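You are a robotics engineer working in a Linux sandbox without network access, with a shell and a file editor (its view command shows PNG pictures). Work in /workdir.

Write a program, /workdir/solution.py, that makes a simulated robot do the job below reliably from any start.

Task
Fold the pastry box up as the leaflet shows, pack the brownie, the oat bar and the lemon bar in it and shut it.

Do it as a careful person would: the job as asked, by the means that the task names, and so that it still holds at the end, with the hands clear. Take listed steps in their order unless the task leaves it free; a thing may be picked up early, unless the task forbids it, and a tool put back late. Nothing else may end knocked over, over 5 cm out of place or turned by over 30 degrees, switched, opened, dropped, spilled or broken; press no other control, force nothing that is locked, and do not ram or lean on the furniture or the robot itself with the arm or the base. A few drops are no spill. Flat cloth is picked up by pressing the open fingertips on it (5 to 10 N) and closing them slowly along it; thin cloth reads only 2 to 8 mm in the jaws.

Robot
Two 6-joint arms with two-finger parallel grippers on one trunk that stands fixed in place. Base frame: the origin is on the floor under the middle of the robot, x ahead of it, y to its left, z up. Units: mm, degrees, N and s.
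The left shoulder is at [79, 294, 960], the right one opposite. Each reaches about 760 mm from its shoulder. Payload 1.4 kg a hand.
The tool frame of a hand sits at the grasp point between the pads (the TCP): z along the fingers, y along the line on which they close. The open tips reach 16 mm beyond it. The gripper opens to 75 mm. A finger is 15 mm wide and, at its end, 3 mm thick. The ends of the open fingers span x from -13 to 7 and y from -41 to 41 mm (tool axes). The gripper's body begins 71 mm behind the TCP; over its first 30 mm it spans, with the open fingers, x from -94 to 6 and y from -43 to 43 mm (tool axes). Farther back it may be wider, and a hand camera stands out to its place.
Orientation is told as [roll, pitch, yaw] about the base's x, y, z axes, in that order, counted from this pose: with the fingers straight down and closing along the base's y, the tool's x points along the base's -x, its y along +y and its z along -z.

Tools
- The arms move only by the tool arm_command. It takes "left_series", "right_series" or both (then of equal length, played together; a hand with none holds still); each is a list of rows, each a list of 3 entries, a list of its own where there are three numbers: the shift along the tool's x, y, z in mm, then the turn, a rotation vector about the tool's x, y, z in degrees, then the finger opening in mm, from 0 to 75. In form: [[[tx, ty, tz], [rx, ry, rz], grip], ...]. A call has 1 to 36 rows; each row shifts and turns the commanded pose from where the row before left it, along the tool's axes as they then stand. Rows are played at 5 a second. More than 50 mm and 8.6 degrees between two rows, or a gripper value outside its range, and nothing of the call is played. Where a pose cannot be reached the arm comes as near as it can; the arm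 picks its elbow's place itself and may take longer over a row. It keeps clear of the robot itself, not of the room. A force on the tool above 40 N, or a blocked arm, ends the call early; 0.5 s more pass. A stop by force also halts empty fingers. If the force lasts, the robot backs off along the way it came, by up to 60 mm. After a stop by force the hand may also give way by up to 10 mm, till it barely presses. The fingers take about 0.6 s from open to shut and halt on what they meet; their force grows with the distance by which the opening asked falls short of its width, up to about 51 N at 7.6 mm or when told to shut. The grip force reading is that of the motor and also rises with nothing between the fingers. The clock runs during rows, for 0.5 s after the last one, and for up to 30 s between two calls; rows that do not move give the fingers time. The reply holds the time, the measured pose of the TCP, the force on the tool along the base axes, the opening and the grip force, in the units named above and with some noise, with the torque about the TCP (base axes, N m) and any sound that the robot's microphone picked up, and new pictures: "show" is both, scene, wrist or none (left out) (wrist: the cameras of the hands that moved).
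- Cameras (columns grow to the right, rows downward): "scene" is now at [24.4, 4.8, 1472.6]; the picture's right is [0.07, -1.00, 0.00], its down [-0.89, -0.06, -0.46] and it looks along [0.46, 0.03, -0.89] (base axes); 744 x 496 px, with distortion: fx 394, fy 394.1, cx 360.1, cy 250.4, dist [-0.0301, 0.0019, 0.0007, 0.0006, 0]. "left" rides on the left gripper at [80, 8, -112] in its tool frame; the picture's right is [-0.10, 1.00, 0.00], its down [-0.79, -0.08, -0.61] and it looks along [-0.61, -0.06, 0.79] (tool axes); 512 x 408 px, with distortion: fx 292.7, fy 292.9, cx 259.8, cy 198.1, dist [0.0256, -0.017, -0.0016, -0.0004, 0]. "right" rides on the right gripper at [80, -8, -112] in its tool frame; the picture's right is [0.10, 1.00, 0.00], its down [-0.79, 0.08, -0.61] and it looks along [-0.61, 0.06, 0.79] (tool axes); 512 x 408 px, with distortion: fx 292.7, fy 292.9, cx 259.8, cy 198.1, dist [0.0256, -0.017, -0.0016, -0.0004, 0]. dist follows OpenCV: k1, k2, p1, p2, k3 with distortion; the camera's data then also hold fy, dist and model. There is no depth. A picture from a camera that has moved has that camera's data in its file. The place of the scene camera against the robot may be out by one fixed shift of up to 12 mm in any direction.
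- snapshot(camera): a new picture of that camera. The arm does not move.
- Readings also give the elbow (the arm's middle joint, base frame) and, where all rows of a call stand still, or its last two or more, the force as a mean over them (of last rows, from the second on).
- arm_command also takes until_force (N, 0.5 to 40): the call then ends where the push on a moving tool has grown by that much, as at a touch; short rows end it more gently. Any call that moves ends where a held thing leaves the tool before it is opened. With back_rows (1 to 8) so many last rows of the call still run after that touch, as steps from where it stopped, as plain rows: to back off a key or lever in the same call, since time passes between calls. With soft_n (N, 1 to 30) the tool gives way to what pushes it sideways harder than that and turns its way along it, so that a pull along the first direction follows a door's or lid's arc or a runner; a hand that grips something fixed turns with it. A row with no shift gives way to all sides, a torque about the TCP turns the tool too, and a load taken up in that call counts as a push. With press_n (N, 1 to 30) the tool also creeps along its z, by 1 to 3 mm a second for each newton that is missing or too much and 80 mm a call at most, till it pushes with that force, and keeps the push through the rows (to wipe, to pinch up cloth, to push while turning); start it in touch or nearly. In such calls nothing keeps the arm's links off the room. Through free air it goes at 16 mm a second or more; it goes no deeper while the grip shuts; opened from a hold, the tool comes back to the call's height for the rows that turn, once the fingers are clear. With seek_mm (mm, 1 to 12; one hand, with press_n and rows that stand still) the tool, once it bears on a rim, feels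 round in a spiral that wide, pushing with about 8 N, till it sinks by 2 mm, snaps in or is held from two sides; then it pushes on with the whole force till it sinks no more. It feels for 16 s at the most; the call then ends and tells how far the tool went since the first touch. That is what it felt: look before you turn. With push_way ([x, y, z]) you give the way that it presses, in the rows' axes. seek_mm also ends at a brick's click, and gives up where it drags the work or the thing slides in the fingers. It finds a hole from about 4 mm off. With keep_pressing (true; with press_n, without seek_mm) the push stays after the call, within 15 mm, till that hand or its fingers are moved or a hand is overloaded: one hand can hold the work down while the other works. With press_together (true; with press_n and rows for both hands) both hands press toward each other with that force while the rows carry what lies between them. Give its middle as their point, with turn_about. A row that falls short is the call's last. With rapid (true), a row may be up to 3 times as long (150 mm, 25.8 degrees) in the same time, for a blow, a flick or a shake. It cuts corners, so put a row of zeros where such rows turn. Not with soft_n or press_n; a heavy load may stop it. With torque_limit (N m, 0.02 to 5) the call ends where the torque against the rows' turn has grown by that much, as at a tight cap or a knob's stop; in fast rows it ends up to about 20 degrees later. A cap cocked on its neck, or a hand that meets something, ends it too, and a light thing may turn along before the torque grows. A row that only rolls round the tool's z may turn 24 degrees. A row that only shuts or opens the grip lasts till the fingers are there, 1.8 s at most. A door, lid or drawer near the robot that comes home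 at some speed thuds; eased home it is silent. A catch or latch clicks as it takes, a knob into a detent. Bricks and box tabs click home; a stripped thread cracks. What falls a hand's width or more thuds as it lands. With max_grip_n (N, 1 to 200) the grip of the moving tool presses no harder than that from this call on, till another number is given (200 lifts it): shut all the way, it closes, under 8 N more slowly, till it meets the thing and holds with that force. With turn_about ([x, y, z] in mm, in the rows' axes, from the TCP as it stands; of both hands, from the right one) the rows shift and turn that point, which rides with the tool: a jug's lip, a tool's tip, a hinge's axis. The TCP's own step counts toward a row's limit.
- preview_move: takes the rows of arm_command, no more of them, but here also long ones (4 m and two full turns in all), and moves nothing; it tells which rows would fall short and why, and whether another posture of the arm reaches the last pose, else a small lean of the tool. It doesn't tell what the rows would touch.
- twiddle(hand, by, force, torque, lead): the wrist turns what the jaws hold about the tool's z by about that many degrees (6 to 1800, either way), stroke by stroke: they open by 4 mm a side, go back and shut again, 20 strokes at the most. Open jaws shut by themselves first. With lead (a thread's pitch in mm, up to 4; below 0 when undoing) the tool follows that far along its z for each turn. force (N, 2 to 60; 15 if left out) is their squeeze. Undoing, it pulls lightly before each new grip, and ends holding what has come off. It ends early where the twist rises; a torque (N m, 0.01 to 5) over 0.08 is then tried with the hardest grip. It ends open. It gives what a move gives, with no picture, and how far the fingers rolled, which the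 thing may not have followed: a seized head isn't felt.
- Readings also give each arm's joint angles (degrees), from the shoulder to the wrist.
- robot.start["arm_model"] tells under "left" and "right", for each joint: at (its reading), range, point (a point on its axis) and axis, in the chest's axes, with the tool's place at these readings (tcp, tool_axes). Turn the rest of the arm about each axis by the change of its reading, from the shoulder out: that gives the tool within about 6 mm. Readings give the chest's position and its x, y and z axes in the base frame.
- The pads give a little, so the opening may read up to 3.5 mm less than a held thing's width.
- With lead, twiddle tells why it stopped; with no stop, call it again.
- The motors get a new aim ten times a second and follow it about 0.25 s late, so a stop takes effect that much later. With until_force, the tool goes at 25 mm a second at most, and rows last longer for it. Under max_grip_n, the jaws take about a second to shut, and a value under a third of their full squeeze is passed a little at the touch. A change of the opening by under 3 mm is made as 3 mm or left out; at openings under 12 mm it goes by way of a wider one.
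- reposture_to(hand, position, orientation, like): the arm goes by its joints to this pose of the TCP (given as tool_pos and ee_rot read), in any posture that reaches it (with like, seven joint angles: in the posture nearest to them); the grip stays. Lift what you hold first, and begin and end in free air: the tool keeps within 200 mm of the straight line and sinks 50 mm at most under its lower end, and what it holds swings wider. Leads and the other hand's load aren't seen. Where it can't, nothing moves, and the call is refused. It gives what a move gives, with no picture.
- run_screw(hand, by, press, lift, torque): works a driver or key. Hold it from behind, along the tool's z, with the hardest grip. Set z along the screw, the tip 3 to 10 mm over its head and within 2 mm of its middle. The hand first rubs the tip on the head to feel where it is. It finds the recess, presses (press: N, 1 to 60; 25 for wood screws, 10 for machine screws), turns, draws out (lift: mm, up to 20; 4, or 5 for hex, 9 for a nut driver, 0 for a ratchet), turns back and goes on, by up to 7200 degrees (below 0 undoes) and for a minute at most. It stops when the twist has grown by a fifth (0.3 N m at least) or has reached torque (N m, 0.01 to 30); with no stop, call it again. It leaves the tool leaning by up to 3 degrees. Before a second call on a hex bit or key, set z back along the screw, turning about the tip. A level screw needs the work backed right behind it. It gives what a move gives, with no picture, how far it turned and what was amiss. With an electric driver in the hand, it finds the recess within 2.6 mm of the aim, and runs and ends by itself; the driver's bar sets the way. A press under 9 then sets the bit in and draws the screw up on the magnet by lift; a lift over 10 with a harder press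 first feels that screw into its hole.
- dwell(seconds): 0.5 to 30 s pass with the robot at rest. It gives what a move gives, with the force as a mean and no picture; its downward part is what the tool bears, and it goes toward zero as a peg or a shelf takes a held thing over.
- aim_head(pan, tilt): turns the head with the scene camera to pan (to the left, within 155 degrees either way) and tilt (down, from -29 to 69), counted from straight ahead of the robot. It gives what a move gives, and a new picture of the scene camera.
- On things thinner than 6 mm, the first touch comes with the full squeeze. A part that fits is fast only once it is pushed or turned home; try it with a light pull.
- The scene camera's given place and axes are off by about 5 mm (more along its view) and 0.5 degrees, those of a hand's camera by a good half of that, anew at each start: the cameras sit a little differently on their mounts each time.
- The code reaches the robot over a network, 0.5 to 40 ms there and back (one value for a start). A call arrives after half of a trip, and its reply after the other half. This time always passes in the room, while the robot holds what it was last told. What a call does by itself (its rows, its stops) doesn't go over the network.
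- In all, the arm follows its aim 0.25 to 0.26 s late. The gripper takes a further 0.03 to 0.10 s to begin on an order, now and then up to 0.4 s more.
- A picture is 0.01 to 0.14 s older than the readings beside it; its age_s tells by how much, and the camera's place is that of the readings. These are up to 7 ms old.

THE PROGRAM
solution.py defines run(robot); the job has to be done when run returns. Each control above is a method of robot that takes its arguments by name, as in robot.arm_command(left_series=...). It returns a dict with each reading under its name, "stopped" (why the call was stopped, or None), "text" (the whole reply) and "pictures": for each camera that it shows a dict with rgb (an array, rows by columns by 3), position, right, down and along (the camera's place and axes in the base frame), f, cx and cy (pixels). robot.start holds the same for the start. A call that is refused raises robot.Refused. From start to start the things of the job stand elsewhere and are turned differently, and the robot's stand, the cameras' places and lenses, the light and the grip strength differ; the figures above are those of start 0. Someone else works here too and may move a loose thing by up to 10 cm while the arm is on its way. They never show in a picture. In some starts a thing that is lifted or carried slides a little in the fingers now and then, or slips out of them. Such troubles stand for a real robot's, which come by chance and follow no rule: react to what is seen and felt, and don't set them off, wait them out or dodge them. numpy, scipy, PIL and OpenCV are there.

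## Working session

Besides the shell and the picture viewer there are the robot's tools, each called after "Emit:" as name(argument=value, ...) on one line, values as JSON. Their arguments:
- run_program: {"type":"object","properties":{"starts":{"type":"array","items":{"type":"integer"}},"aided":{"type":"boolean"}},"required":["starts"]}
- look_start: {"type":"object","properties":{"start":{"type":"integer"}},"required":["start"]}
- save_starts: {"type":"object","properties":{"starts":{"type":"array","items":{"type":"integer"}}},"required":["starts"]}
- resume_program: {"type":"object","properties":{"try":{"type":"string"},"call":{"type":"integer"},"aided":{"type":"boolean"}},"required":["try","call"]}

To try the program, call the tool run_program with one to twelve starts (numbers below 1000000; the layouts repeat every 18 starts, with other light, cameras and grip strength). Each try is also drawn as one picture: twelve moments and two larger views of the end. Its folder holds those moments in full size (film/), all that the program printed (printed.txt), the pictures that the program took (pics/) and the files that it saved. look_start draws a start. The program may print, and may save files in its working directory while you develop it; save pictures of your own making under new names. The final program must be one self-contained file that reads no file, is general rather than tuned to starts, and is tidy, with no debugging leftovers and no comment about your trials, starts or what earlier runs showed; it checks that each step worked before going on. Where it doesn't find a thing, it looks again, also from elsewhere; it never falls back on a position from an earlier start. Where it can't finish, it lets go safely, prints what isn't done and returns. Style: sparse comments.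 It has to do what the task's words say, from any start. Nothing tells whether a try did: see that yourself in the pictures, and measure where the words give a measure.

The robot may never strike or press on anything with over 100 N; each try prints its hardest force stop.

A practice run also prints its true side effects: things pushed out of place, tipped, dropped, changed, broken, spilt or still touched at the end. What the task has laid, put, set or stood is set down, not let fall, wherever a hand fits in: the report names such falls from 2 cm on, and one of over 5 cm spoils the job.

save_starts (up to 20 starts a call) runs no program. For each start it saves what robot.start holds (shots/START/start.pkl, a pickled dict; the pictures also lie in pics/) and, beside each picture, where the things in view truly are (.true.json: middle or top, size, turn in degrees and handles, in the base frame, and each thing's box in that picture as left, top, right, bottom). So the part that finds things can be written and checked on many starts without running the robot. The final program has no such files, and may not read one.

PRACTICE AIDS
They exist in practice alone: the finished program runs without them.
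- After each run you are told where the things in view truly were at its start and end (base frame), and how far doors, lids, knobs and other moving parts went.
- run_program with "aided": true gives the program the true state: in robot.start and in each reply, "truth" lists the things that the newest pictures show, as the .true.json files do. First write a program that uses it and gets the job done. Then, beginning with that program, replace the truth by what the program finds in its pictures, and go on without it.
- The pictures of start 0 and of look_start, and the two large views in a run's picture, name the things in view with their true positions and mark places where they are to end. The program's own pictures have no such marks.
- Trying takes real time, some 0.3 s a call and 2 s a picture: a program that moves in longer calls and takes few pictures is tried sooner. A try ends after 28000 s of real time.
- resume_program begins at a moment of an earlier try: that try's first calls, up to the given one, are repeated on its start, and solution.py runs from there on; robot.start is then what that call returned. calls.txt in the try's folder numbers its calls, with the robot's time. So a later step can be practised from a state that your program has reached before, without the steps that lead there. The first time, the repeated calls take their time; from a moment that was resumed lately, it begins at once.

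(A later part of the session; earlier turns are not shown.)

```bash
cd /workdir && ls runs/122_start1013/pics | sort -n | tail -30; tail -60 runs/122_start1013/calls.txt | tr '\n' ';'; echo; ls runs/122_start1015/pics | grep png | sort -n | wc -l; cat mont.py; cat src/j_tray.py
```

```text
1168_scene.json
1168_scene.png
1174_scene.json
1174_scene.png
1176_left.json
1176_left.png
1181_scene.json
1181_scene.png
1185_scene.json
1185_scene.png
1189_right.json
1189_right.png
1194_scene.json
1194_scene.png
1201_scene.json
1201_scene.png
1203_scene.json
1203_scene.png
1204_right.json
1204_right.png
1210_scene.json
1210_scene.png
1219_left.json
1219_left.png
1220_scene.json
1220_scene.png
1222_scene.json
1222_scene.png
1223_scene.json
1223_scene.png
1128 3246.6 s arm_command;1129 3249.4 s arm_command;1130 3250.7 s arm_command;1131 3258.6 s arm_command;1132 3258.6 s snapshot;1133 3261.9 s arm_command;1134 3263.5 s arm_command;1135 3265.2 s arm_command;1136 3266.8 s arm_command;1137 3272.0 s arm_command;1138 3272.1 s snapshot;1139 3280.6 s arm_command;1140 3280.6 s snapshot;1141 3285.2 s arm_command;1142 3289.3 s arm_command;1143 3290.7 s arm_command;1144 3298.3 s arm_command;1145 3298.3 s snapshot;1146 3301.7 s arm_command;1147 3303.2 s arm_command;1148 3305.0 s arm_command;1149 3305.1 s snapshot;1150 3310.6 s arm_command;1151 3313.9 s arm_command;1152 3318.5 s arm_command;1153 3318.6 s snapshot;1154 3323.1 s arm_command;1155 3327.2 s arm_command;1156 3328.6 s arm_command;1157 3331.9 s arm_command;1158 3331.9 s snapshot;1159 3335.2 s arm_command;1160 3337.0 s arm_command;1161 3338.7 s arm_command;1162 3340.7 s arm_command;1163 3342.3 s arm_command;1164 3344.9 s arm_command;1165 3344.9 s snapshot;1166 3351.7 s arm_command;1167 3351.7 s snapshot;1168 3352.0 s snapshot;1169 3354.6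 s arm_command;1170 3356.2 s arm_command;1171 3361.1 s arm_command;1172 3363.1 s arm_command;1173 3369.8 s arm_command;1174 3369.8 s snapshot;1175 3372.2 s arm_command;1176 3379.1 s arm_command;1177 3380.1 s arm_command;1178 3381.6 s arm_command;1179 3383.2 s arm_command;1180 3387.7 s arm_command;1181 3388.8 s arm_command;1182 3394.4 s dwell;1183 3394.4 s snapshot;1184 3394.5 s snapshot;1185 3406.6 s arm_command;1186 3406.6 s snapshot;1187 3407.9 s snapshot;
498
import sys,cv2,numpy as np
# usage: mont.py out cols scale files...   (hand pictures are turned upright with prefix r:)
out,cols,sc=sys.argv[1],int(sys.argv[2]),float(sys.argv[3]); ims=[]
for f in sys.argv[4:]:
    r=f.startswith('r:'); f=f[2:] if r else f
    im=cv2.imread(f)
    if r: im=im[::-1,::-1].copy()
    im=cv2.resize(im,None,fx=sc,fy=sc,interpolation=cv2.INTER_CUBIC if sc>1 else cv2.INTER_AREA)
    cv2.putText(im,f.split('/')[-1][:-4],(4,14),0,0.45,(0,255,255),1); ims.append(im)
H=max(i.shape[0] for i in ims);W=max(i.shape[1] for i in ims);n=-(-len(ims)//cols)
M=np.zeros((H*n,W*cols,3),np.uint8)
for k,i in enumerate(ims): M[k//cols*H:k//cols*H+i.shape[0],k%cols*W:k%cols*W+i.shape[1]]=i
cv2.imwrite(out,M)
# ---------------------------------------------------------------- folding the tray
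# Card springs back: a crease keeps about 0.63 of what it was bent beyond its first 11 degrees.

def kept(angle):
    return max(0.63 * (angle - 11), 0)


def on_panel(along, angle, r, n=0):
    """In a crease's frame: the point r out on its panel and n over it."""
    return vec(along, r * cosd(angle) - n * sind(angle), r * sind(angle) + n * cosd(angle))


WIDTH = {'far side': 55.3, 'near side': 55.3, 'inner': 53.5}
SPAN = {'far side': 60, 'near side': 60, 'inner': 20}


class Pinch(Step):
    """Takes a lying panel between crease and edge and rolls it up as far as the grip lasts."""

    def __init__(self, angles, name):
        self.name, self.start, self.crease = name, angles.get(name, 0), hinge(angles, name)
        self.after, self.root = {**angles, name: 36}, np.interp(self.start, (8, 18), (1, -2))
        self.above = 30 + 40 * sind(self.start)
        options = combinations(np.linspace(-SPAN[name], SPAN[name], 5), (1, -1), (40, 48, 58))
        along, flip, top = options.T[..., None]
        lean = top * (0, 0, 0.5, 1)
        self.sketch(options, abs(along) / 20 + (58 - top) / 2, back_off(self.pose(along, flip, lean, 62), (self.above, 0, 0, 0)), 62,
                    {**angles, name: self.start + lean}, with_children([name]))

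    def pose(self, along, flip, lean, opening):
        return self.crease @ jaws(on_panel(along, lean, self.root, CARD / 2), lean - np.degrees(2.7 / opening), opening, flip)

    def do(self, job, side, along, flip, top):
        width, press = WIDTH[self.name] * cosd(self.start) - self.root, -22 * Z

        def pose(lean, opening=width):
            return job.box @ self.pose(along, flip, lean, opening)

        job.approach(side, pose(0, width + 7), width + 7, self.above)
        for attempt in range(2):
            job.go(side, pose(0, width + 7), force=ramp(press, 5, 2))
            job.go(side, pose(0, width + vec(4, 0, 0, 0, 0, 0)), width - 7, press, max_grip_n=14)
            excess = job.opening(side) - width + 3
            if attempt or excess < 4.5:
                break
            job.note('too wide', excess)
            job.go(side, up(vec(0, 0, 0, 6, 8)) @ pose(0, width + 7), width + 7)  # the inner fingertip has come down short of the crease
            job.hands[side].shift(-min(excess, 8) * (job.box @ self.crease)[:3, 1])
            job.go(side, up(vec(8, 8, 4, 1.5)) @ pose(0, width + 7))
        if self.start > 8 and job.squeeze(side) < 8:
            job.go(side, pose(0, np.full(6, width - 4)), width - 16, press)
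        if self.start + top < 61:  # it takes a second pinch, which starts best from a low panel
            top = max(min(top, 11 + (68 - top) / 0.63 - self.start), 8)
        lean, top, rate = 0, round(min(top, 78 - self.start)), 0.25 if self.start < 10 else 0.5
        while lean < top and job.squeeze(side) > 2.5:
            leans = np.arange(lean, min(top, lean + 4) + 0.01, rate)[1:] if lean else np.arange(1.0, 8)
            job.go(side, pose(leans), force=press, point=TIP + (inner_tip(width, flip) - TIP) * np.minimum(leans / 3, 1)[:, None])
            lean = leans[-1]
        held = job.squeeze(side) > 2.5
        yields = self.start > 20 and not held  # it is high enough to give way between the jaws
        job.note('pinched', lean, held, job.opening(side))
        job.angles[self.name] = max(self.start, 33 * yields, kept(self.start + lean - (0 if held else 4)))
        if held:
            job.wait(4)
            leans = np.arange(lean, 0.45 * lean, -3)
            job.go(side, pose(leans), force=press, point=inner_tip(width, flip))
            lean = leans[-1]
        job.go(side, up(vec(0, 3, 3, 3, 3)) @ pose(lean), [job.hands[side].grip] * 2 + [width + 10])
        job.withdraw(side, 35)
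        return {} if yields else {self.name: 2 if held else 4}


def squeeze_pose(crease, along, flip, opening, height=CARD / 2):
    return crease @ jaws(vec(along, -1.5, height), 0, opening, flip)


def squeeze_up(job, side, name, along, flip):
    """Shuts the jaws on a propped panel, which stands it upright between them."""
    crease = job.box @ hinge(job.angles, name)
    wide = min(71, WIDTH[name] * cosd(job.angles[name]) + 9)
    job.approach(side, squeeze_pose(crease, along, flip, wide), wide + 3, 30 + 35 * sind(job.angles[name]))
    for attempt in range(3):
        job.go(side, squeeze_pose(crease, along, flip, wide), wide if attempt else None, ramp(-18 * Z, 4, 2 * attempt), inner_tip(wide, flip))
        openings = np.r_[np.linspace(wide, 3, int(wide / 3.2) + 2), 3, 3]
        press = -Z * np.interp(openings, (20, 35), (10, 18))[:, None]
        with contextlib.suppress(Stopped):
            job.go(side, squeeze_pose(crease, along, flip, openings), openings, press, inner_tip(openings, flip), max_grip_n=30)
        job.note('squeezed', job.opening(side))
        if not 13 < job.opening(side) < 39:
            break
        wide = job.opening(side) + 8  # the panel's edge has stuck to the finger and lifted the hand, which sinks back as the jaws open
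    if 7 < job.opening(side) < 39:
        job.set_grip(side, 0, 4, max_grip_n=200)
    if job.opening(side) > 9:
        job.angles[name] = 22
        raise Failed(f'the {name} did not stand up')
    job.angles[name] = kept(90)


def bend(job, side, path, name, force=None):
    """Clamps a panel, takes it along the path and holds it there: a crease needs some seconds to take its set."""
    job.go(side, path[0], [0] * 4, max_grip_n=200)
    job.note('clamped', job.opening(side))
    if not 0.8 < job.opening(side) < 7:
        raise Failed(f'missed the {name}')
    job.busy[side] = path
    job.go(side, path, force=force)
    job.wait(8)
    job.note('turned', job.opening(side))
    if job.opening(side) < 0.8:
        raise Failed(f'the {name} slipped out')


class Fold(Step):
    """Takes a propped side by its faces and bends it well past upright."""
    TOP = 152

    def __init__(self, angles, name):
        self.name, self.crease = name, hinge(angles, name)
        self.after = {**angles, **dict.fromkeys(with_children([name]), -14), name: 85}  # the ears end up bent outward
        options = combinations(np.linspace(-60, 60, 5), (1, -1), (0, -12, 12, -24, 24, -36, 36))
        along, flip, skew = options.T[..., None]
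        poses = join(back_off(squeeze_pose(self.crease, along, flip, vec(64, 64, 3)), (50, 0, 0)),
                     back_off(self.pose(along, flip, skew, vec(88, 120, self.TOP)), vec(54 / cosd(skew[:, 0]), 0, 0)))
        self.sketch(options, abs(along) / 20 + abs(skew) / 4, poses, (64, 64, 3, 30, 3, 3),
                    {**angles, name: vec(35, 35, 90, 88, 120, self.TOP)}, with_children([name]))

    def pose(self, along, flip, skew, angle):
        return self.crease @ turn(X, angle) @ by_faces(along, 15, -90, flip, skew)

    def do(self, job, side, along, flip, skew):
        def pose(angle):
            return up(np.interp(angle, (90, 130), (0, 4))) @ job.box @ self.pose(along, flip, skew, angle)

        squeeze_up(job, side, self.name, along, flip)
        job.wait(3)
        # The jaws would lift the blank if they slid up the loaded card, so they open for the higher grip.
        openings, heights = through([(3, 1.5), (48, 1.5), (48, 15), (6, 15)], (6, 3, 9))
        job.go(side, squeeze_pose(job.box @ self.crease, along, flip, openings, heights), openings, max_grip_n=200)
        job.go(side, job.box @ self.pose(along, flip, skew * np.linspace(0, 1, 7), 90), 6)
        bend(job, side, pose(np.linspace(90, self.TOP, 16)), self.name)
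        job.go(side, pose(np.linspace(self.TOP, 88, 12)))
        job.angles = self.after
        job.set_grip(side, 30)
        job.withdraw(side, 54 / cosd(skew))
        return {self.name: 2}


def outward(name):
    """Along a flap's crease, +1 or -1: toward an ear's top or a wing's front end."""
    return np.sign(PANELS[name].outline[:, 0].mean())


class Ear(Step):
    """Takes an ear by its faces from above and turns it in, in two strokes if the wrist can't do it in one."""

    def __init__(self, angles, name):
        self.name, self.before, self.side = name, dict(angles), PANELS[name].parent
        self.start, self.after = angles.get(name, 0), {**angles, name: 88}
        self.helper = Finger(angles, (0, -50, 50), (30, -20, 70, -65, 125, -125, 185, 240))
        options = combinations((1, -1), (0, 12, -12, 24, -24), (152, 147) if self.start > 20 else (152, 147, 110, 90, 70), (0, 14))
        options = options[(options[:, 0] == outward(name)) | (options[:, 1] < 20)]  # else the finger's back meets the side
        flip, skew, top, lead = options.T[..., None]
        turned = self.start + lead + (top - self.start - lead) * (0, 0, 0.3, 0.65, 1)
        self.sketch(options, abs(skew) / 4 + (152 - top) / 4 + 6 * (top < 130) + lead / 3,
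                    back_off(self.pose(flip, skew, self.folds(turned)), (30, 0, 0, 0, 0)), (34, 34, 3, 3, 3), self.folds(turned), [name, self.side])

    def folds(self, angle):
        """A loose side leans out meanwhile, so that the ear clears the base."""
        lean = self.before[self.side]
        return {**self.before, self.name: angle, self.side: np.interp(angle - self.start, (0, 20), (lean, lean if locked(self.before) else min(lean, 83)))}

    def pose(self, flip, skew, shape):
        s = outward(self.name)
        return unfold(shape)[self.name] @ by_faces(40.5 * s, 45, 90 + 90 * s, flip, skew)

    def do(self, job, side, flip, skew, top, lead):
        angles = np.linspace(self.start + lead, top, int((top - self.start) / 6) + 2)
        path = job.box @ self.pose(flip, skew, self.folds(angles))
        job.approach(side, path[0], 36)
        bend(job, side, path, self.name)
        reached = top - 15 * (job.opening(side) > 3.2)
        rest = {**self.before, self.name: max(kept(reached), self.start), self.side: np.clip(self.before[self.side] + 4, 88, 90)}
        back = path[angles > kept(top) - 2][::-1]
        job.go(side, job.within_reach(side, join(back, line(back[-1], job.box @ self.pose(flip, skew, rest), 2, 2))))
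        job.angles = {**rest, self.side: max(self.before[self.side], rest[self.side] - 3)}
        job.set_grip(side, 24)
        job.withdraw(side, 32)
        return {self.name: 2} if locked(rest) else {self.name: 2, self.side: 2}


class Lift(Step):
    """Takes the propped inner wall by its faces and raises the front wall with it."""
    name = 'front wall'

    def __init__(self, angles):
        self.helper, self.after = Finger(angles, (0, -45, 45), (50, 70, 25, 0), late=True), {**angles, 'front': 41, 'top': 0, 'inner': 32}
        options = combinations((0, 20, -20), (1, -1), (0, 14, -14, 28, -28))
        along, flip, skew = options.T[..., None]
        poses = join(back_off(squeeze_pose(hinge({}, 'inner'), along, flip, vec(60, 60)), (50, 0)),
                     back_off(self.pose(along, flip, skew, vec(0, 90, 45)), (0, 0, 35)))
        shape = {**angles, 'front': vec(0, 0, 0, 90, 45), 'top': vec(0, 0, 45, 0, 10), 'inner': vec(35, 35, 45, 0, 35)}
        self.sketch(options, abs(along) / 10 + abs(skew) / 4, poses, (60, 60, 3, 3, 40), shape, FRONT_PANELS)

    def pose(self, along, flip, skew, angle, r=35):
        return unfold({'front': angle, 'top': (90 - angle) / 2, 'inner': (90 - angle) / 2})['inner'] @ by_faces(along, r, -90, flip, skew)

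    def do(self, job, side, along, flip, skew):
        def pose(angle):
            return job.box @ self.pose(along, flip, skew, angle)

        squeeze_up(job, side, 'inner', along, flip)
        self.helper.press(job, OTHER[side])
        job.go(side, job.box @ self.pose(along, flip, skew * vec(0, 0, 0.2, 0.5, 0.8, 1), 0, vec(3, 8, 15, 22, 29, 35)), 6)
        angles = np.linspace(0, 90, 21)
        pull = 2.5 * vec(0, sind(angles), cosd(angles)) * np.minimum(angles / 20, 1)[:, None]
        bend(job, side, pose(angles), 'inner wall', pull @ job.box[:3, :3].T)
        job.go(side, pose(np.linspace(90, 45, 9)))
        job.angles = self.after
        job.set_grip(side, 40)
        job.withdraw(side, 35)
        return {'front': 8}


class Lock(Step):
    """Turns the inner wall over the ears with open jaws and presses its tabs home with the palm."""
    name, bearing = 'inner wall', vec(0, -93, 0)
    PALM = vec(-94, 0, -64)
    # The inner fingertip's distance from the base's middle and its height, then lean, opening, share of the skew and rows.
    PUSH = [(190, 78, 0, 45, 0, 0), (100, 88, 0, 45, 0, 11), (80, 86, -12, 58, 0, 5), (66, 78, -25, 58, 0, 5)]
    SCOOP = [(92, 115, -25, 70, 0, 0), (90, 69, -25, 70, 0, 11), (74, 71, -25, 68, 0, 5), (64, 71, -25, 58, 0, 5)]
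    ROLL = [(60, 66, -25, 48, 0, 5), (58, 56, -18, 43, 0, 5), (57, 49, -12.4, 42, 0, 5), (60, 38, -9, 38.5, 0.23, 7),
            (66, 30, -3.6, 32, 0.64, 7), (72, 26, 0, 26, 1, 7)]

    def __init__(self, angles):
        self.helper = Finger(angles, (0, -45, 45), (50, 70, 25, 125))
        self.after = {**angles, **dict.fromkeys(FRONT_PANELS + SIDES, 90), 'grips': 3}
        over = angles.get('top', 0) + angles.get('inner', 0) > 80  # the inner wall lies over the ears already
        self.sweep, (front, top, inner) = np.array((self.SCOOP if over else self.PUSH) + self.ROLL), (51, 38, 70) if over else (41, 0, 32)
        options = combinations((45, 60, 72), (1, -1), (22, 18))
        along, flip, skew = options.T[..., None]
        shape = {**angles, 'front': vec(front, front, 90, 90), 'top': vec(top, top, 20, 80), 'inner': vec(inner, inner, 60, 95)}
        keys = self.sweep[[0, 0, 3, 9], :5].T
        self.sketch(options, (along - 45) / 8 + (22 - skew), self.pose(along, flip, skew, *keys), keys[3], shape, FRONT_PANELS)

    def pose(self, along, flip, skew, y, z, lean, opening, share):
        return FRONT @ jaws(vec(along * flip, y, z - 2.1 * (22 - skew) * share), lean, opening, flip, skew * share)

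    def do(self, job, side, along, flip, skew):
        keys = through(self.sweep[:, :5], self.sweep[1:, 5].astype(int))
        path = job.box @ self.pose(along, flip, skew, *keys)
        job.fly(side, path[0], keys[3, 0])
        job.make_sure(side)
        job.take_aim(side)
        job.busy[side] = None
        job.go(side, path, keys[3], ramp(job.box[:3, :3] @ vec(0, 1.5, -2), 12, len(path) - 12))
        job.angles.update(front=51, top=31, inner=70)
        job.heard = ''

        def press(*keys):
            force, opening = through(keys, 8)
            width = np.maximum(opening, 9.5)
            job.go(side, job.box @ self.pose(along, flip, skew, 98.3 - width, 24, 0, width, 1), opening, -force[:, None] * Z, self.PALM)
            job.note('pressed', keys[-1], job.opening(side), job.heard)

        press((0, 26), (12, 26))
        self.helper.leave(job, OTHER[side])
        force, opening = 12, 26
        for attempt in range(7):
            try:
                press((force, opening), (20, opening / 2 + 3), (20, 6))
                force, opening = min(28 + attempt, 33), 19 if attempt % 3 == 0 else 14
                press((20, 6), (force, opening), (force, opening))
            except Stopped:
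                force, opening = 5, job.opening(side)
            if job.heard.count('click') >= 2:
                job.angles = self.after
                break
        press((force, opening), (0, opening), (0, 24 if locked(job.angles) else 45))
        job.leave_by(side, up(vec(5, 15, 30, 45, 58)) @ job.hands[side].aim)
        return {} if locked(job.angles) else {'front': 15}


class Seat(Step):
    """Presses the front wall's top home with a fingertip: its tabs creep out a little at each grip."""
    name, bearing = 'front wall', vec(0, -93, 0)

    def __init__(self, angles):
        self.after = {**angles, 'grips': 0}
        options = combinations((0, 30, -30), (90, -90, 55, -55, 125, -125), (0, 12, -12, 24, -24))
        along, yaw, lean = options.T[..., None]
        self.sketch(options, abs(along) / 15 + abs(abs(yaw) - 90) / 10 + abs(lean) / 4, back_off(self.pose(along, yaw, lean), (25, 0)),
                    (0, 0), dict(angles), FRONT_PANELS)

    def pose(self, along, yaw, lean):
        return move(along, -92, 58.5) @ turn(X, -6) @ attitude(yaw, 0, lean) @ frame(-TIP)

    def do(self, job, side, *option):
        T = job.box @ self.pose(*option)
        job.approach(side, T, 0, 25)
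        job.go(side, T, force=ramp(-28 * Z, 8, 10))
        sunk, aimed = (origin(T)[2] - origin(pose)[2] for pose in (job.pose(side), job.hands[side].aim))
        job.note('seated', sunk, aimed)
        job.go(side, T, force=ramp(-28 * Z, 5)[::-1] + 5 * Z)
        job.withdraw(side, 25)
        if sunk > 0.55 * aimed + 4:
            raise Failed('missed the top of the front wall')
        job.angles = self.after
        return {}
```

```bash
cd /workdir && P=runs/122_start1013; python3 mont.py v/a.png 3 0.8 $P/pics/1210_scene.png $P/pics/1219_left.png $P/pics/1220_scene.png $P/pics/1222_scene.png $P/pics/1223_scene.png $P/film/10_3395s.png; ls runs/122_start1015/pics | grep scene.png | sort -n | tail -150 | tr '\n' ' '
```

```text
1054_scene.png 1065_scene.png 1069_scene.png 1071_scene.png 1086_scene.png 1088_scene.png 1105_scene.png 1106_scene.png 1108_scene.png 1116_scene.png 1120_scene.png 1122_scene.png 1137_scene.png 1139_scene.png 1150_scene.png 1154_scene.png 1156_scene.png 1171_scene.png 1173_scene.png 1183_scene.png 1185_scene.png 1204_scene.png 1206_scene.png 1208_scene.png 1216_scene.png 1218_scene.png 1228_scene.png 1232_scene.png 1234_scene.png 1249_scene.png 1251_scene.png 1263_scene.png 1267_scene.png 1269_scene.png 1284_scene.png 1286_scene.png 1303_scene.png 1304_scene.png 1306_scene.png 1314_scene.png 1318_scene.png 1320_scene.png 1335_scene.png 1337_scene.png 1348_scene.png 1352_scene.png 1354_scene.png 1369_scene.png 1371_scene.png 1381_scene.png 1383_scene.png 1402_scene.png 1404_scene.png 1406_scene.png 1414_scene.png 1416_scene.png 1426_scene.png 1430_scene.png 1432_scene.png 1447_scene.png 1449_scene.png 1461_scene.png 1465_scene.png 1467_scene.png 1483_scene.png 1485_scene.png 1502_scene.png 1504_scene.png 1506_scene.png 1514_scene.png 1518_scene.png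 1520_scene.png 1535_scene.png 1537_scene.png 1549_scene.png 1553_scene.png 1555_scene.png 1570_scene.png 1572_scene.png 1582_scene.png 1584_scene.png 1603_scene.png 1605_scene.png 1607_scene.png 1615_scene.png 1617_scene.png 1627_scene.png 1631_scene.png 1633_scene.png 1646_scene.png 1648_scene.png 1661_scene.png 1665_scene.png 1667_scene.png 1682_scene.png 1684_scene.png 1701_scene.png 1703_scene.png 1705_scene.png 1713_scene.png 1717_scene.png 1719_scene.png 1734_scene.png 1736_scene.png 1747_scene.png 1751_scene.png 1753_scene.png 1768_scene.png 1770_scene.png 1780_scene.png 1782_scene.png 1801_scene.png 1803_scene.png 1805_scene.png 1813_scene.png 1815_scene.png 1825_scene.png 1829_scene.png 1831_scene.png 1844_scene.png 1846_scene.png 1859_scene.png 1863_scene.png 1865_scene.png 1880_scene.png 1882_scene.png 1899_scene.png 1901_scene.png 1903_scene.png 1911_scene.png 1915_scene.png 1917_scene.png 1932_scene.png 1934_scene.png 1945_scene.png 1949_scene.png 1951_scene.png 1966_scene.png 1968_scene.png 1978_scene.png 1980_scene.png 1999_scene.png 2001_scene.png 2004_scene.png 2012_scene.png 2014_scene.png 2024_scene.png 2028_scene.png 2030_scene.png 2043_scene.png 
```

View /workdir/v/a.png

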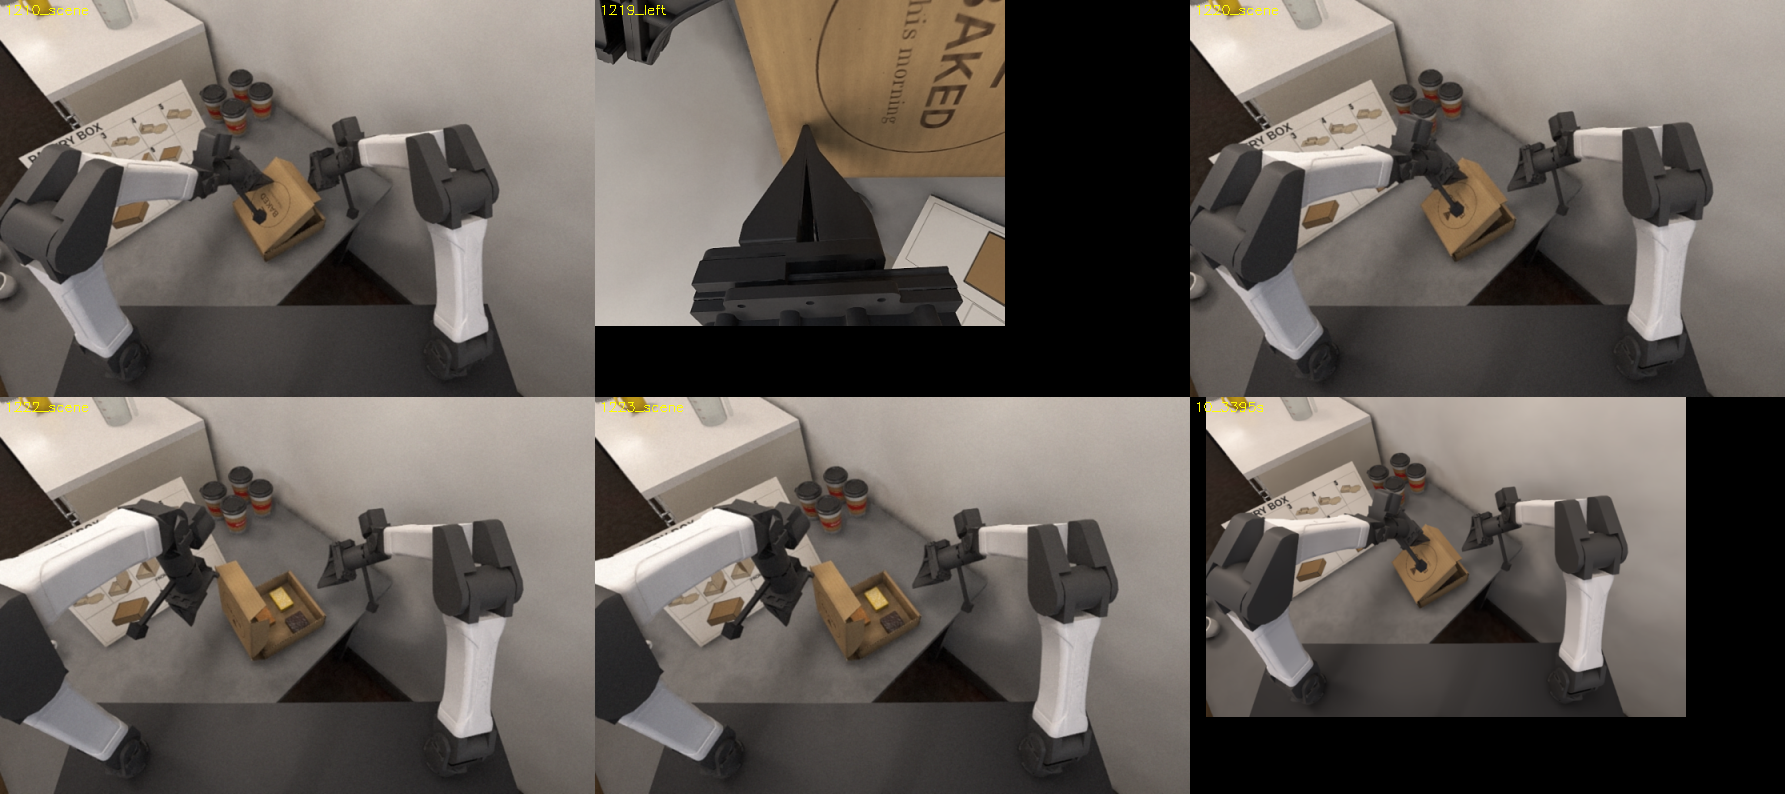

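```bash
cd /workdir && cat src/g_survey.py
```

```text
# ---------------------------------------------------------------- calibration on the flat blank

def finger_tip(view, guess):
    """The pixel of a dark fingertip that points up in the picture, in front of the card."""
    u, v = np.round(guess).astype(int)
    patch = cv2.GaussianBlur(view.rgb[v - 22:v + 30, u - 26:u + 27, 0].astype(np.float32), (0, 0), 0.6)
    bright, dark = np.median(patch[:20]), np.percentile(patch[-10:], 8)
    if dark > 0.65 * bright:
        return None
    cover = np.clip((bright - patch) / (bright - dark), 0, 1)
    solid = cv2.morphologyEx((cover > 0.5).astype(np.uint8), cv2.MORPH_OPEN, np.ones((3, 3), np.uint8))
    _, labels = cv2.connectedComponents(solid)
    low = labels[-1][labels[-1] > 0]
    if not len(low):
        return None
    finger = labels == np.bincount(low).argmax()
    top = np.flatnonzero(finger.any(1))[0]
    cover *= cv2.dilate(finger.astype(np.uint8), np.ones((5, 5), np.uint8))
    width = cover.sum(1)
    if not 4 < top < 38 or width[top + 3] > 12:
        return None
    row = np.interp(2.5, np.maximum.accumulate(width[top - 3:top + 4]), np.arange(top - 3, top + 4))
    rows = slice(top, top + 3)
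    column = (cover[rows] * np.arange(53)).sum() / cover[rows].sum()
    return vec(u - 26 + column, v - 22 + row)


def see_tips(hand, view, T, opening):
    """Fingertips that stand out against the card; T is the camera's pose in the box frame."""
    seen = []
    for point in [vec(6, 0, 16)] if opening < 4 else [vec(6, s * (opening / 2 + 0.9), 16) for s in (1, -1)]:
        guess = view.pixels(point, hand.lens)
        pixel = finger_tip(view, guess)
        around = view.rays(guess + lattice((-28, 0, 28), (-24, 0, 28))[:, :2], T)
        if pixel is not None and np.isfinite(card_distance(origin(T), around, {})).sum() > 7:
            seen.append((view, point, pixel))
    return seen


def fit_arm(hand):
    """Fits the arm's errors to its shots (read pose, camera's pose, whitening) and tips (view, point, pixel)."""
    if not hand.shots:
        return np.inf
    read, seen, whiten = (np.array(column) for column in zip(*hand.shots))

    def errors(x):
        hand.adopt(x)
        poses = whiten @ twist(inv(seen) @ hand.true(read) @ hand.mount)[..., None]
        pixels = [(view.pixels(point, hand.mount) - pixel) / 0.8 for view, point, pixel in hand.tips]
        return np.concatenate([poses.ravel(), *pixels, x / hand.SPREAD])

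    fit = least_squares(errors, hand.errors, loss='soft_l1', f_scale=3, x_scale=hand.SPREAD, max_nfev=10)
    hand.adopt(fit.x)
    return np.median(abs(fit.fun[:6 * len(read)]))


class Moved(Failed):
    pass


class Surveyor(Mover):
    """Finds the things in the room and calibrates the cameras and arms on the blank."""
    lost_at = vec(550, 0, TABLE)

    def survey(self):
        views = [self.view('scene')]
        rests = {'left': tip_at(vec(250, 380, 950), 15), 'right': tip_at(vec(200, -170, 950), 43)}
        for side in SIDE:
            self.fly(side, rests[side], 0)
        views = [self.turn_head(pan, 58) for pan in (40, 0)][::-1] + views
        self.eye = views[0].T
        for _ in range(3):
            self.map_room(views)
            self.clear_view(self.workspace())
            views = [self.look('scene')] + views
            if self.calibrate_head(views[0]):
                break
        else:
            raise Failed('could not find the blank')
        self.map_room(views)
        self.calibrate(8, 4)
        self.anchor([self.look('scene')] + views)
        self.calibrated_at = self.box

    def workspace(self):
        return apply(self.table, lattice(np.arange(-350, 541, 45), np.arange(20, 440, 45)))

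    def clear_view(self, points):
        points = points[~CHEST.hides(origin(self.eye), points)]
        for side in SIDE:
            if side not in self.busy and len(points):
                self.stand_aside(side, points)

    def map_room(self, views):
        for view in views:
            view.T = self.head_shift @ view.told @ self.head_error
        self.box, self.last_view = find_box(views, {}), views[0]
        self.table, self.leaflet, self.greys['scene'] = find_room(views, self.box)
        self.blocks = furniture(self.table) + [leaflet_block(self.leaflet)]
        self.cakes = {}
        self.see_cakes(views)

    def card_on_ray(self, view, P):
        """How far beyond each point the view's ray through it meets the card."""
        eye, P = apply(inv(self.box), origin(view.T)), apply(inv(self.box), P)
        return card_distance(eye, unit(P - eye), self.angles) - norm(P - eye)

    def missing(self):
        return [name for name in CAKES if name not in self.cakes and name not in self.packed]

    def see_cakes(self, views, camera='scene'):
        """Forgets the cakes that the first view shows to be gone, and looks for all that are missing."""
        def in_tray(P):
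            return (abs(apply(inv(self.box), P)[..., :2]) < 85).all(-1)

        def possible(P):
            Q = apply(inv(self.table), P)
            ok = (abs(Q[..., 0]) < TABLE_SIZE[0] / 2) & (Q[..., 1] > 0) & (Q[..., 1] < 520) | in_tray(P)
            ok &= ~self.blocks[-1].hides(origin(views[0].T), P, 10)
            ok[ok] = self.card_on_ray(views[0], P[ok]) > 0
            return ok

        doubted, grey = [], self.greys[camera]
        for name, T in self.all_cakes().items():
            if self.gone(views[0], name, grey, T):
                if name in self.packed:
                    doubted.append(name)
                else:
                    self.lose(name)
        for name in self.missing() + doubted:
            view, guess = spot_cake(views, name, grey, possible)
            T, shown, seen = self.trace(view, name, grey, guess, (8, 8, 50))
            self.note('cake', name, T, shown, seen)
            if shown < (0.65 if name in doubted else max(0.3, 0.45 * seen)):
                if shown > max(0.1, 0.6 * self.trace(view, name, grey, T, (3, 3, 10))[2]):
                    self.glimpses[name] = origin(T)
            elif in_tray(origin(T)) and locked(self.angles):
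                self.packed[name] = inv(self.box) @ up(CARD) @ T
            else:
                self.cakes[name] = T
                self.packed.pop(name, None)

    def trace(self, view, name, grey, guess, spread):
        def hidden(P):
            behind, others = self.card_on_ray(view, P) < 0, {other: T for other, T in self.cakes.items() if other != name}
            if self.load:
                side, held, grip = self.load
                others[held] = self.pose(side) @ inv(grip)
            for other, T in others.items():
                behind |= cake_block(other, T).hides(origin(view.T), P, 8 if self.load else 0)
            return behind

        return fit_cake(view, name, grey, guess, spread, hidden)

    def gone(self, view, name, grey, T):
        now, shown, seen = self.trace(view, name, grey, T, (5, 5, 10))
        if seen > 0.6 and (shown < 0.4 * seen or apart(now, T)[0] > 14): self.note('gone', name, now, shown, seen)
        return seen > 0.6 and (shown < 0.4 * seen or apart(now, T)[0] > 14 + 8 * (view.read is not None))

    def lose(self, name):
        self.lost_at = origin(self.cakes.pop(name))
        self.glimpses.pop(name, None)

    def seek_cakes(self):
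        """Looks round for cakes that are missing, first where one was lost, then where the arms have hidden the table."""
        points = self.workspace()
        points = points[~CHEST.hides(origin(self.eye), points, 10)]
        unseen = np.ones(len(points), bool)
        for attempt, pan in enumerate((0, 0, 35, -35, 0)):
            if self.missing():
                near = unseen & (norm(points - self.lost_at) < 160)
                wanted = near if attempt < 2 and near.any() else unseen
                self.clear_view(points[wanted] if wanted.any() else points)
                view = self.turn_head(pan, 58)
                self.see_cakes([view])
                unseen &= ~view.sees(points)
        self.turn_head(0, 58)
        for attempt in range(5):
            if self.missing():
                around = self.lost_at + 80 * (attempt > 1) * vec(cosd(120 * attempt), sind(120 * attempt), 0)
                self.peer(self.glimpses.pop(self.missing()[0], around), attempt)
        if self.missing():
            raise Failed(f'cannot find the {self.missing()[0]}')

    def peer(self, point, attempt):
        """Looks for cakes round a point with a hand's camera, if one gets near enough."""
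        rng, choices = np.random.default_rng(attempt + 9 * self.setbacks), []
        for side in SIDE:
            T, centres = self.poses_to_see(side, point + lattice(range(-120, 121, 40), range(-120, 121, 40)))
            cost = norm(centres - point) - (T[:, 2, 3] - TABLE) / 2 + rng.uniform(0, 10 * (attempt + self.setbacks), len(T))
            choices += zip(cost, [side] * len(T), T, centres)
        if choices:
            _, side, T, centre = min(choices, key=lambda choice: choice[0])
            self.stand_aside(OTHER[side], avoid=self.hands[side].spheres(T, 75))
            self.fly(side, T, 75)
            view = self.look(side)
            self.greys[side] = table_shade(view, centre)
            self.see_cakes([view], side)

    def observe(self, loose=None, views=(), guesses=()):
        """Finds the box anew, with the loose angles (name: how far off it may be); views are hand pictures of it."""
        def fit(guess, anew):
            angles, spreads = {**self.angles, **guess}, {**{name: 8 for name in guess if name in FRONT_PANELS}, **loose}
            box = find_box(views, angles, self.box) if anew else self.box
            for name, spread in spreads.items():
                angles = best_angles(views, box, angles, name, spread)
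            return fit_box(views, box, angles, spreads, reaches=(12, 8, 5, 3, 3))

        loose, free = loose or {}, ('back', 'lid') if locked(self.angles) else (*SIDES, 'front', 'inner')
        if self.angles.get('back', 0) > 20:
            loose = {'back': 3, 'lid': 1.5, **loose}
        for attempt in range(4):
            self.clear_view(apply(self.box, surface(self.angles, 60)) if attempt < 2 else self.workspace())
            views = [self.look('scene'), *(views if attempt == 0 else ())]
            box, angles, agree, expected = max((fit(guess, attempt) for guess in ({}, *guesses)), key=lambda found: found[2] - found[3] / 2)
            self.note('observe', box, {n: angles[n] for n in loose}, agree, expected, views)
            if agree > max(40, 0.55 * expected):
                self.box, self.angles, self.last_view = box, angles, views[0]
                self.see_cakes(views[:1])
                return
            if attempt:
                loose = {**loose, **{name: max(loose.get(name, 0), 7) for name in free if self.angles.get(name, 0) > 5}}
        raise Failed('lost sight of the box')

    def compare(self):
        """A new view, the box's shift since it was last seen, and how many edge points that both show agree now and agreed then."""
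        view = self.look('scene')
        views = copy.copy(view), copy.copy(self.last_view)
        views[0].arms = views[1].arms = view.arms + self.last_view.arms
        (now, _, agree, _), (then, _, expected, _) = map(self.check, views)
        return view, now @ inv(then), agree, expected

    def check(self, view):
        return fit_box([view], self.box, self.angles, spread=(4, 4, 1), reaches=(8, 5, 3, 3))

    def follow(self):
        """Takes in a small shift of the box, as a pressing finger may make."""
        view, shift, agree, expected = self.compare()
        self.note('follow', *apart(shift @ self.box, self.box), agree, expected)
        if agree > max(80, 0.75 * expected):
            self.box, self.last_view = shift @ self.box, view

    def has_come_to(self, changes, loose):
        """In the middle of a step: whether the box is as it should be by now."""
        box, _, agree, expected = fit_box([self.look('scene')], self.box, {**self.angles, **changes}, loose, (4, 4, 1), (12, 8, 5, 3, 3))
        self.note('hold on', *apart(box, self.box), agree, expected)
        return expected < 80 or agree > 0.5 * expected and apart(box, self.box)[0] < 12

    def make_sure(self, side):
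        """Raises if the box is no longer where it was last seen; where the arms hide it, that hand's camera tells."""
        view, shift, agree, expected = self.compare()
        distance, angle = apart(shift @ self.box, self.box)
        moved = agree < 0.5 * expected or distance > 3 or angle > 1.2
        self.note('sure', distance, angle, agree, expected)
        if expected < 40:
            _, _, agree, expected = self.check(self.look(side))
            self.note('sure by hand', agree, expected)
            moved = agree < 0.25 * expected - 8
        if moved:
            raise Moved('the box has been moved')
        return view

    def take_aim(self, side):
        """Corrects a hand by where its camera sees the box: in some postures the arm's model is millimetres off."""
        view = self.look(side)
        T, tip = inv(self.box) @ view.T, apply(inv(self.box) @ self.pose(side), TIP)
        starts = [(0, 0)] + [(7 * cosd(a), 7 * sind(a)) for a in range(0, 360, 60)]
        fits = [fit_shift(view, T, self.angles, tip, start) for start in starts]
        shift, agree = fits[np.argmax([agree - (norm(shift) / 5) ** 2 - 5 * any(start) for (shift, agree), start in zip(fits, starts)])]
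        self.note('aim', shift, agree, fits[0], view)
        if agree > 13 and norm(shift) > 2.5:
            self.hands[side].shift(self.box[:3, :2] @ shift[:2])

    def calibrate_head(self, view):
        """Fits the scene camera's error and the blank's place to one picture of the blank."""
        box = find_box([view], {})
        T, whiten, count = locate_camera(view, inv(box) @ view.T, {}, (4, 3))

        def errors(x):
            seen = box @ move(x[0], x[1], 0) @ turn(Z, x[2]) @ T
            return np.r_[whiten @ twist(inv(seen) @ view.told @ nudge(x[3:])), x[3:] / (7, 7, 9, 0.5, 0.5, 0.5)]

        if count >= 120:
            self.head_error = nudge(least_squares(errors, np.zeros(9)).x[3:])
        return count >= 120

    def poses_to_see(self, side, centres):
        """Free poses from which a hand's camera looks at one of the centres, and that centre."""
        swivel, pitch, roll, height = np.array([(0, 0, 0, 70), (55, 0, 0, 70), (-55, 0, 0, 70), (0, 35, 0, 70), (30, 10, 28, 70),
                                                (-30, 10, -28, 70), (0, 18, 0, 85), (35, 25, -20, 85), (-35, 25, 20, 85),
                                                (0, 38, 0, 150), (25, 35, -15, 150), (-25, 35, 15, 150)]).T
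        R = attitude(heading(side, centres[:, None]) + swivel, pitch, roll)
        ray = apply(R, vec(-0.35, 0, 0.94))
        camera = centres[:, None] + ray * ((height + 120) / ray[..., 2])[..., None]
        T = (frame(camera) @ R @ move(-80, 0, 112)).reshape(-1, 4, 4)
        free = (self.margin(side, T, 75, self.box, self.angles, tips=True) > 24) & (self.hands[side].joints(T)[:, 1] > -20)
        return T[free], np.repeat(centres, len(height), 0)[free]

    def calibration_poses(self, side, count):
        """Poses from which a hand's camera sees much of the blank, as different as may be."""
        centres = apply(self.box, lattice((-50, 0, 50), range(-150, 231, 55)))
        T, _ = self.poses_to_see(side, centres[centres[:, 0] > 215])
        q = self.hands[side].joints(T) * (2, 2, 1, 1, 1, 0.5)
        far = norm(origin(T) - origin(self.box)) / 5 + (T[:, 2, 3] - TABLE) / 3
        chosen = list(far.argsort()[:1])
        while len(chosen) < min(count, len(T)):
            chosen.append((norm(q[:, None] - q[chosen]).min(1) - 0.5 * far).argmax())
        return T[sorted(set(chosen), key=lambda i: q[i, 5])]

    def calibrate(self, count, tips):
        """Takes so many pictures of the blank with each hand and fits the arm to all that it has taken."""
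        for side in SIDE:
            hand = self.hands[side]
            for attempt in range(4):
                earlier, before = list(hand.shots), self.box
                misfit = self.take_shots(side, count + attempt)
                self.observe()
                distance, angle = apart(before, self.box)
                self.note('calibrated', side, len(hand.shots), len(hand.tips), misfit, hand.errors)
                if distance > 1.5 or angle > 0.4 or misfit > 1.2:
                    hand.shots = earlier
                    hand.adopt(0 * hand.errors)
                    fit_arm(hand)
                elif len(hand.shots) - len(earlier) > count / 2 and len(hand.tips) >= tips:
                    break
            else:
                raise Failed(f'could not calibrate the {side} arm')

    def take_shots(self, side, count):
        hand, misfit = self.hands[side], np.inf
        poses = self.calibration_poses(side, count)
        self.stand_aside(OTHER[side], avoid=hand.spheres(poses, 75))
        for i, pose in enumerate(poses[self.free_margin(side, poses, 75) > 12]):
            self.fly(side, pose, 75 * (i % 2))
            view = self.look(side)
            guesses = [(0, 0)] if hand.shots else [(0, 0), (4, 0), (-4, 0), (0, 4), (0, -4)]
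            T, whiten, points = max((locate_camera(view, inv(self.box) @ view.T @ turn(X, a) @ turn(Y, b), self.angles) for a, b in guesses),
                                    key=lambda found: found[2])
            if points >= 60:
                hand.shots.append((view.read, self.box @ T, whiten))
                hand.tips += see_tips(hand, view, T, self.opening(side))
                misfit = fit_arm(hand)
        return misfit

    def anchor(self, views):
        """Moves the scene camera's frame onto the robot's, as the arms tell it."""
        shift = np.mean([hand.errors[10:12] for hand in self.hands.values()], 0)
        self.head_shift = move(*-shift, 0)
        for hand in self.hands.values():
            hand.adopt(np.r_[hand.errors[:10], hand.errors[10:12] - shift, hand.errors[12:]])
            hand.shots = [(read, self.head_shift @ seen, whiten) for read, seen, whiten in hand.shots]
        self.map_room(views)

    def note(self, *words):
        pass
```

```bash
cd /workdir && sed -n 1,200p src/e_find.py
```

```text
# ---------------------------------------------------------------- finding the box

def find_box(views, angles, guess=None):
    """The box's pose, from laying its outline over the card's colour as seen from above."""
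    plan = Plan(views)
    light, tint = plan.shade[..., 0], plan.shade[..., 1]
    near = plan.seen & (norm(plan.points - (400, 0, TABLE)) < 380) & (light > 3.9)
    grey, brown = np.percentile(tint[near], [25, 93])
    card = np.clip((tint - grey) / (brown - grey), 0, 1)
    card[light < np.median(light[near & (card > 0.8)]) - 0.9] = 0.2
    card = np.where(plan.seen, card - 0.35, 0).astype(np.float32)
    eye, half = origin(views[0].T), 115
    centre = vec(400, 0, TABLE) if guess is None else origin(guess)
    far = norm(plan.points - centre)[half:-half, half:-half] > (450 if guess is None else 180)
    peaks = []
    for yaw in np.arange(0, 360, 3) if guess is None else yaw_of(guess) + np.arange(-45, 46, 3):
        shape = np.zeros((2 * half + 1,) * 2, np.uint8)
        for name, T in unfold(angles).items():
            P = apply(on_table(*centre[:2], yaw) @ T, PANELS[name].outline)
            P = eye + (P - eye) * (TABLE - eye[2]) / (P[:, 2:] - eye[2])
            cv2.fillPoly(shape, [np.round((P - centre)[:, :2] / plan.CELL + half).astype(np.int32)], 1)
        ring = cv2.dilate(shape, np.ones((13, 13), np.uint8)) - shape
        score = cv2.matchTemplate(card, (shape / shape.sum() - ring / ring.sum()).astype(np.float32), cv2.TM_CCORR)
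        score[far] = -1
        _, peak, _, (i, j) = cv2.minMaxLoc(score)
        peaks.append((peak, *plan.points[j + half, i + half, :2], yaw))

    def best_fit(boxes):
        return max((fit_box(views[:1], box, angles, reaches=(12, 8, 4, 3)) for box in boxes), key=lambda fit: fit[2] - 0.3 * fit[3])[0]

    starts = []
    while peaks and len(starts) < 4:
        _, x, y, yaw = max(peaks)
        starts.append(on_table(x, y, yaw))
        peaks = [peak for peak in peaks if abs(wrap(peak[3] - yaw)) > 20]
    return best_fit(best_fit(starts) @ move(vec(0, 0, 0, 0, 0, 30, -30), vec(0, 30, -30, 60, -60, 0, 0), 0))


class Match:
    """Where the box's outline (and the lines on its lying panels) show within reach pixels of where they are expected.

    T is the camera's pose in the box frame.
    """

    def __init__(self, view, T, angles, reach, lines=False, names=NAMES):
        self.view, self.expected, self.parts = view, 0, []
        self.steps = np.arange(-reach, reach + 0.01, 0.5)
        for marks, panels in (EDGES, names), (LINES, lying(angles) if lines else ()):
            pick = np.flatnonzero(np.isin(marks.panel, [NAMES.index(n) for n in panels]))
            P, out, normal = marks.placed(angles, pick)
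            seen = view.sees(apply(view.T @ inv(T), P)) & view.inside(view.pixels(P, T), 6)
            if seen.sum() > 2:
                self.add(marks, T, angles, pick[seen], P[seen], out[seen], normal[seen])

    def add(self, marks, T, angles, pick, P, out, normal):
        view = self.view
        uv = view.pixels(P, T)
        along = view.pixels(P + np.cross(normal, out), T) - uv
        n = unit(along[:, ::-1] * (1, -1) + 1e-9)
        scale = ((view.pixels(P + out, T) - uv) * n).sum(1)
        n *= np.where(scale < 0, -1, 1)[:, None]
        lift = np.full(len(P), CARD / 2)
        if marks is EDGES:
            lift *= np.sign(((view.pixels(P + normal, T) - uv) * n).sum(1))
        uv = view.pixels(P + lift[:, None] * normal, T)
        if marks is EDGES:
            def covered(d):
                return np.isfinite(card_distance(origin(T), view.rays(uv + d * n, T), angles))

            keep = ~covered(1.5) & ~covered(4) & ~covered(8) & covered(-3)
            pick, lift, uv, n, along = (a[keep] for a in (pick, lift, uv, n, along))
            self.expected += len(pick)
            gain, least = self.edge_gain(uv, n), 0.2
        else:
            bare = card_distance(origin(T), unit(P - origin(T)), angles) > norm(P - origin(T)) - 6
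            gain, least = self.line_gain(uv, n, np.maximum(2.5, 4 * abs(scale))[:, None]) * bare[:, None], 0.025
        k, i = gain.argmax(1), np.arange(len(pick))
        ok = (gain[i, k] > least) & (k > 0) & (k < len(self.steps) - 1)
        k = np.clip(k, 1, len(self.steps) - 2)
        a, b, c = gain[i, k - 1], gain[i, k], gain[i, k + 1]
        found = uv + n * (self.steps[k] + 0.25 * (a - c) / np.minimum(a - 2 * b + c, -1e-6))[:, None]
        weight = np.sqrt(np.minimum(norm(along) / 0.5, 1)) * (1 if marks is EDGES else 0.5)
        self.parts.append((marks, pick[ok], lift[ok], found[ok], n[ok] * weight[ok, None]))

    def profile(self, image, uv, n, offset):
        return sample(image, uv[:, None] + (self.steps + offset)[..., None] * n[:, None])

    def edge_gain(self, uv, n):
        (warm_in, warm_out), (red_in, red_out), (tint_in, tint_out) = (
            [self.profile(image, uv, n, s * d) for s in (-1, 1)]
            for image, d in ((self.view.warm, 1), (self.view.red, 3), (self.view.tint, 3)))
        return (warm_in - warm_out) / (0.35 * red_in + 8) * (red_out > 0.3 * red_in) * (tint_in - tint_out > 0.22)

    def line_gain(self, uv, n, width):
        left, a, b, c, right = (self.profile(self.view.red, uv, n, d * width) for d in (-1, -0.25, 0, 0.25, 1))
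        tint = np.minimum(*(self.profile(self.view.tint, uv, n, d * width) for d in (-1, 1)))
        on_card = tint > np.median(sample(self.view.tint, uv)) - 0.2
        return ((left + right) / 2 - (a + b + c) / 3) / (np.minimum(left, right) + 1) * on_card

    def errors(self, T, angles):
        errors = [np.zeros(0)]
        for marks, pick, lift, found, n in self.parts:
            P, _, normal = marks.placed(angles, pick)
            errors.append(((self.view.pixels(P + lift[:, None] * normal, T) - found) * n).sum(1))
        return np.concatenate(errors)


def fit_box(views, box, angles, loose=None, spread=(30, 30, 10), reaches=(8, 5, 3, 3)):
    """Fits the box's place and the loose angles (name: how far off it may be) to the views.

    Gives the pose, the angles, and how many of the outline's points agree and were to be seen.
    """
    loose = loose or {}

    def state(x):
        changed = {name: angles.get(name, 0) + d for name, d in zip(loose, x[3:])}
        return move(x[0], x[1], 0) @ box @ turn(Z, x[2]), {**angles, **changed}

    def errors(x):
        pose, folds = state(x)
        return np.concatenate([m.errors(inv(pose) @ m.view.T, folds) / m.view.slop for m in matches])

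    x = np.zeros(3 + len(loose))
    for reach in reaches:
        pose, folds = state(x)
        matches = [Match(v, inv(pose) @ v.T, folds, reach * v.slop) for v in views]
        x = solve(errors, np.r_[spread, list(loose.values())], reach / 4, x)
    return *state(x), int((abs(errors(x)) < 1.3).sum()), sum(m.expected for m in matches)


def best_angles(views, box, angles, name, spread):
    """Sets one angle to what the views bear out most, within twice its spread."""
    def support(change):
        folds = {**angles, name: angles.get(name, 0) + change}
        matches = [Match(v, inv(box) @ v.T, folds, 4 * v.slop, names=with_children([name])) for v in views]
        errors = np.concatenate([m.errors(inv(box) @ m.view.T, folds) / m.view.slop for m in matches])
        return np.exp(-(errors / 2.5) ** 2).sum() - 0.3 * sum(m.expected for m in matches) - 3 * (change / spread) ** 2

    return {**angles, name: angles.get(name, 0) + max(np.arange(-2 * spread, 2 * spread + 1, 4), key=support)}


def firm(angles):
    return lying(angles).union(WALLS if locked(angles) else ())


def fit_shift(view, T, angles, tip, start):
    """How far a hand's tip lies from where it is thought to be, if its camera is thought to be at T; all in the box frame.

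    Also gives how many points agree with that.
    """
    def camera(x):
        return frame(tip) @ nudge(x) @ frame(-tip) @ T

    x = np.r_[start, np.zeros(4)]
    for reach in (9, 5, 3):
        match = Match(view, camera(x), angles, reach, True, firm(angles))
        x = solve(lambda y: match.errors(camera(y), angles), (6, 6, 2, 0.6, 0.6, 0.6), reach / 4, x)
    return x[:3], (abs(match.errors(camera(x), angles)) < 0.9).sum()


def locate_camera(view, T, angles, reaches=(28, 28, 14, 7, 3)):
    """The camera's pose over the box from the guess T, the whitening matrix of its error, and the number of points used."""
    x = np.zeros(6)
    for reach in reaches:
        match = Match(view, T @ nudge(x), angles, reach, True, firm(angles))
        x = solve(lambda y: match.errors(T @ nudge(y), angles), [12] * 3 + [4] * 3, reach / 4, x)
    T = T @ nudge(x)
    e = match.errors(T, angles)
    J = np.array([(match.errors(T @ nudge(d), angles) - e) / 1e-3 for d in np.eye(6) * 1e-3]).T[abs(e) < 0.7]
    cover = np.linalg.inv(J.T @ J / 0.8 ** 2 + 1e-4 * np.eye(6))
    if view.read is not None:
        cover += np.diag([0.45 ** 2] * 3 + [0.12 ** 2] * 3)
    return T, np.linalg.inv(np.linalg.cholesky(cover)), len(J)


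# ---------------------------------------------------------------- finding the other things

def near_to(shade, wanted, tolerance):
    return np.exp(-0.5 * (((shade - wanted) / tolerance) ** 2).sum(-1) ** 2)


def table_masks(views, plan, box):
    """Where the plan shows the blank, the bare table and something else; also the shade of the table."""
    def bare_top(single):
        shade = cv2.GaussianBlur(single.shade, (0, 0), 1)
        return single.seen & (np.hypot(*np.gradient(shade[..., 0])) < 0.022) & (near_to(shade, grey, (0.32, 0.05, 0.035)) > 0.4)

    blank = np.zeros(plan.seen.shape, np.uint8)
    for name, T in unfold({}).items():
        cv2.fillPoly(blank, [plan.cells(apply(box @ T, PANELS[name].outline)).round().astype(np.int32)], 1)
    beside = cv2.distanceTransform(1 - blank, cv2.DIST_L2, 3) * plan.CELL
    close = plan.seen & (beside > 8) & (beside < 60)
    ring = plan.shade[close]
    grey = ring[near_to(ring[::5, None], ring[::5], (0.15, 0.03, 0.02)).sum(1).argmax() * 5]
    even = np.any([bare_top(Plan([view])) for view in views], 0)
    _, parts = cv2.connectedComponents(cv2.erode(even.astype(np.uint8), None), connectivity=4)
    top = cv2.dilate((np.isin(parts, parts[close]) & (parts > 0)).astype(np.float32), None, iterations=3)
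    known = cv2.erode(plan.seen.astype(np.float32), None, iterations=4) * (beside > 10)
    return blank, cv2.blur(top * known, (3, 3)), cv2.blur(known * (1 - top), (3, 3)), grey
```

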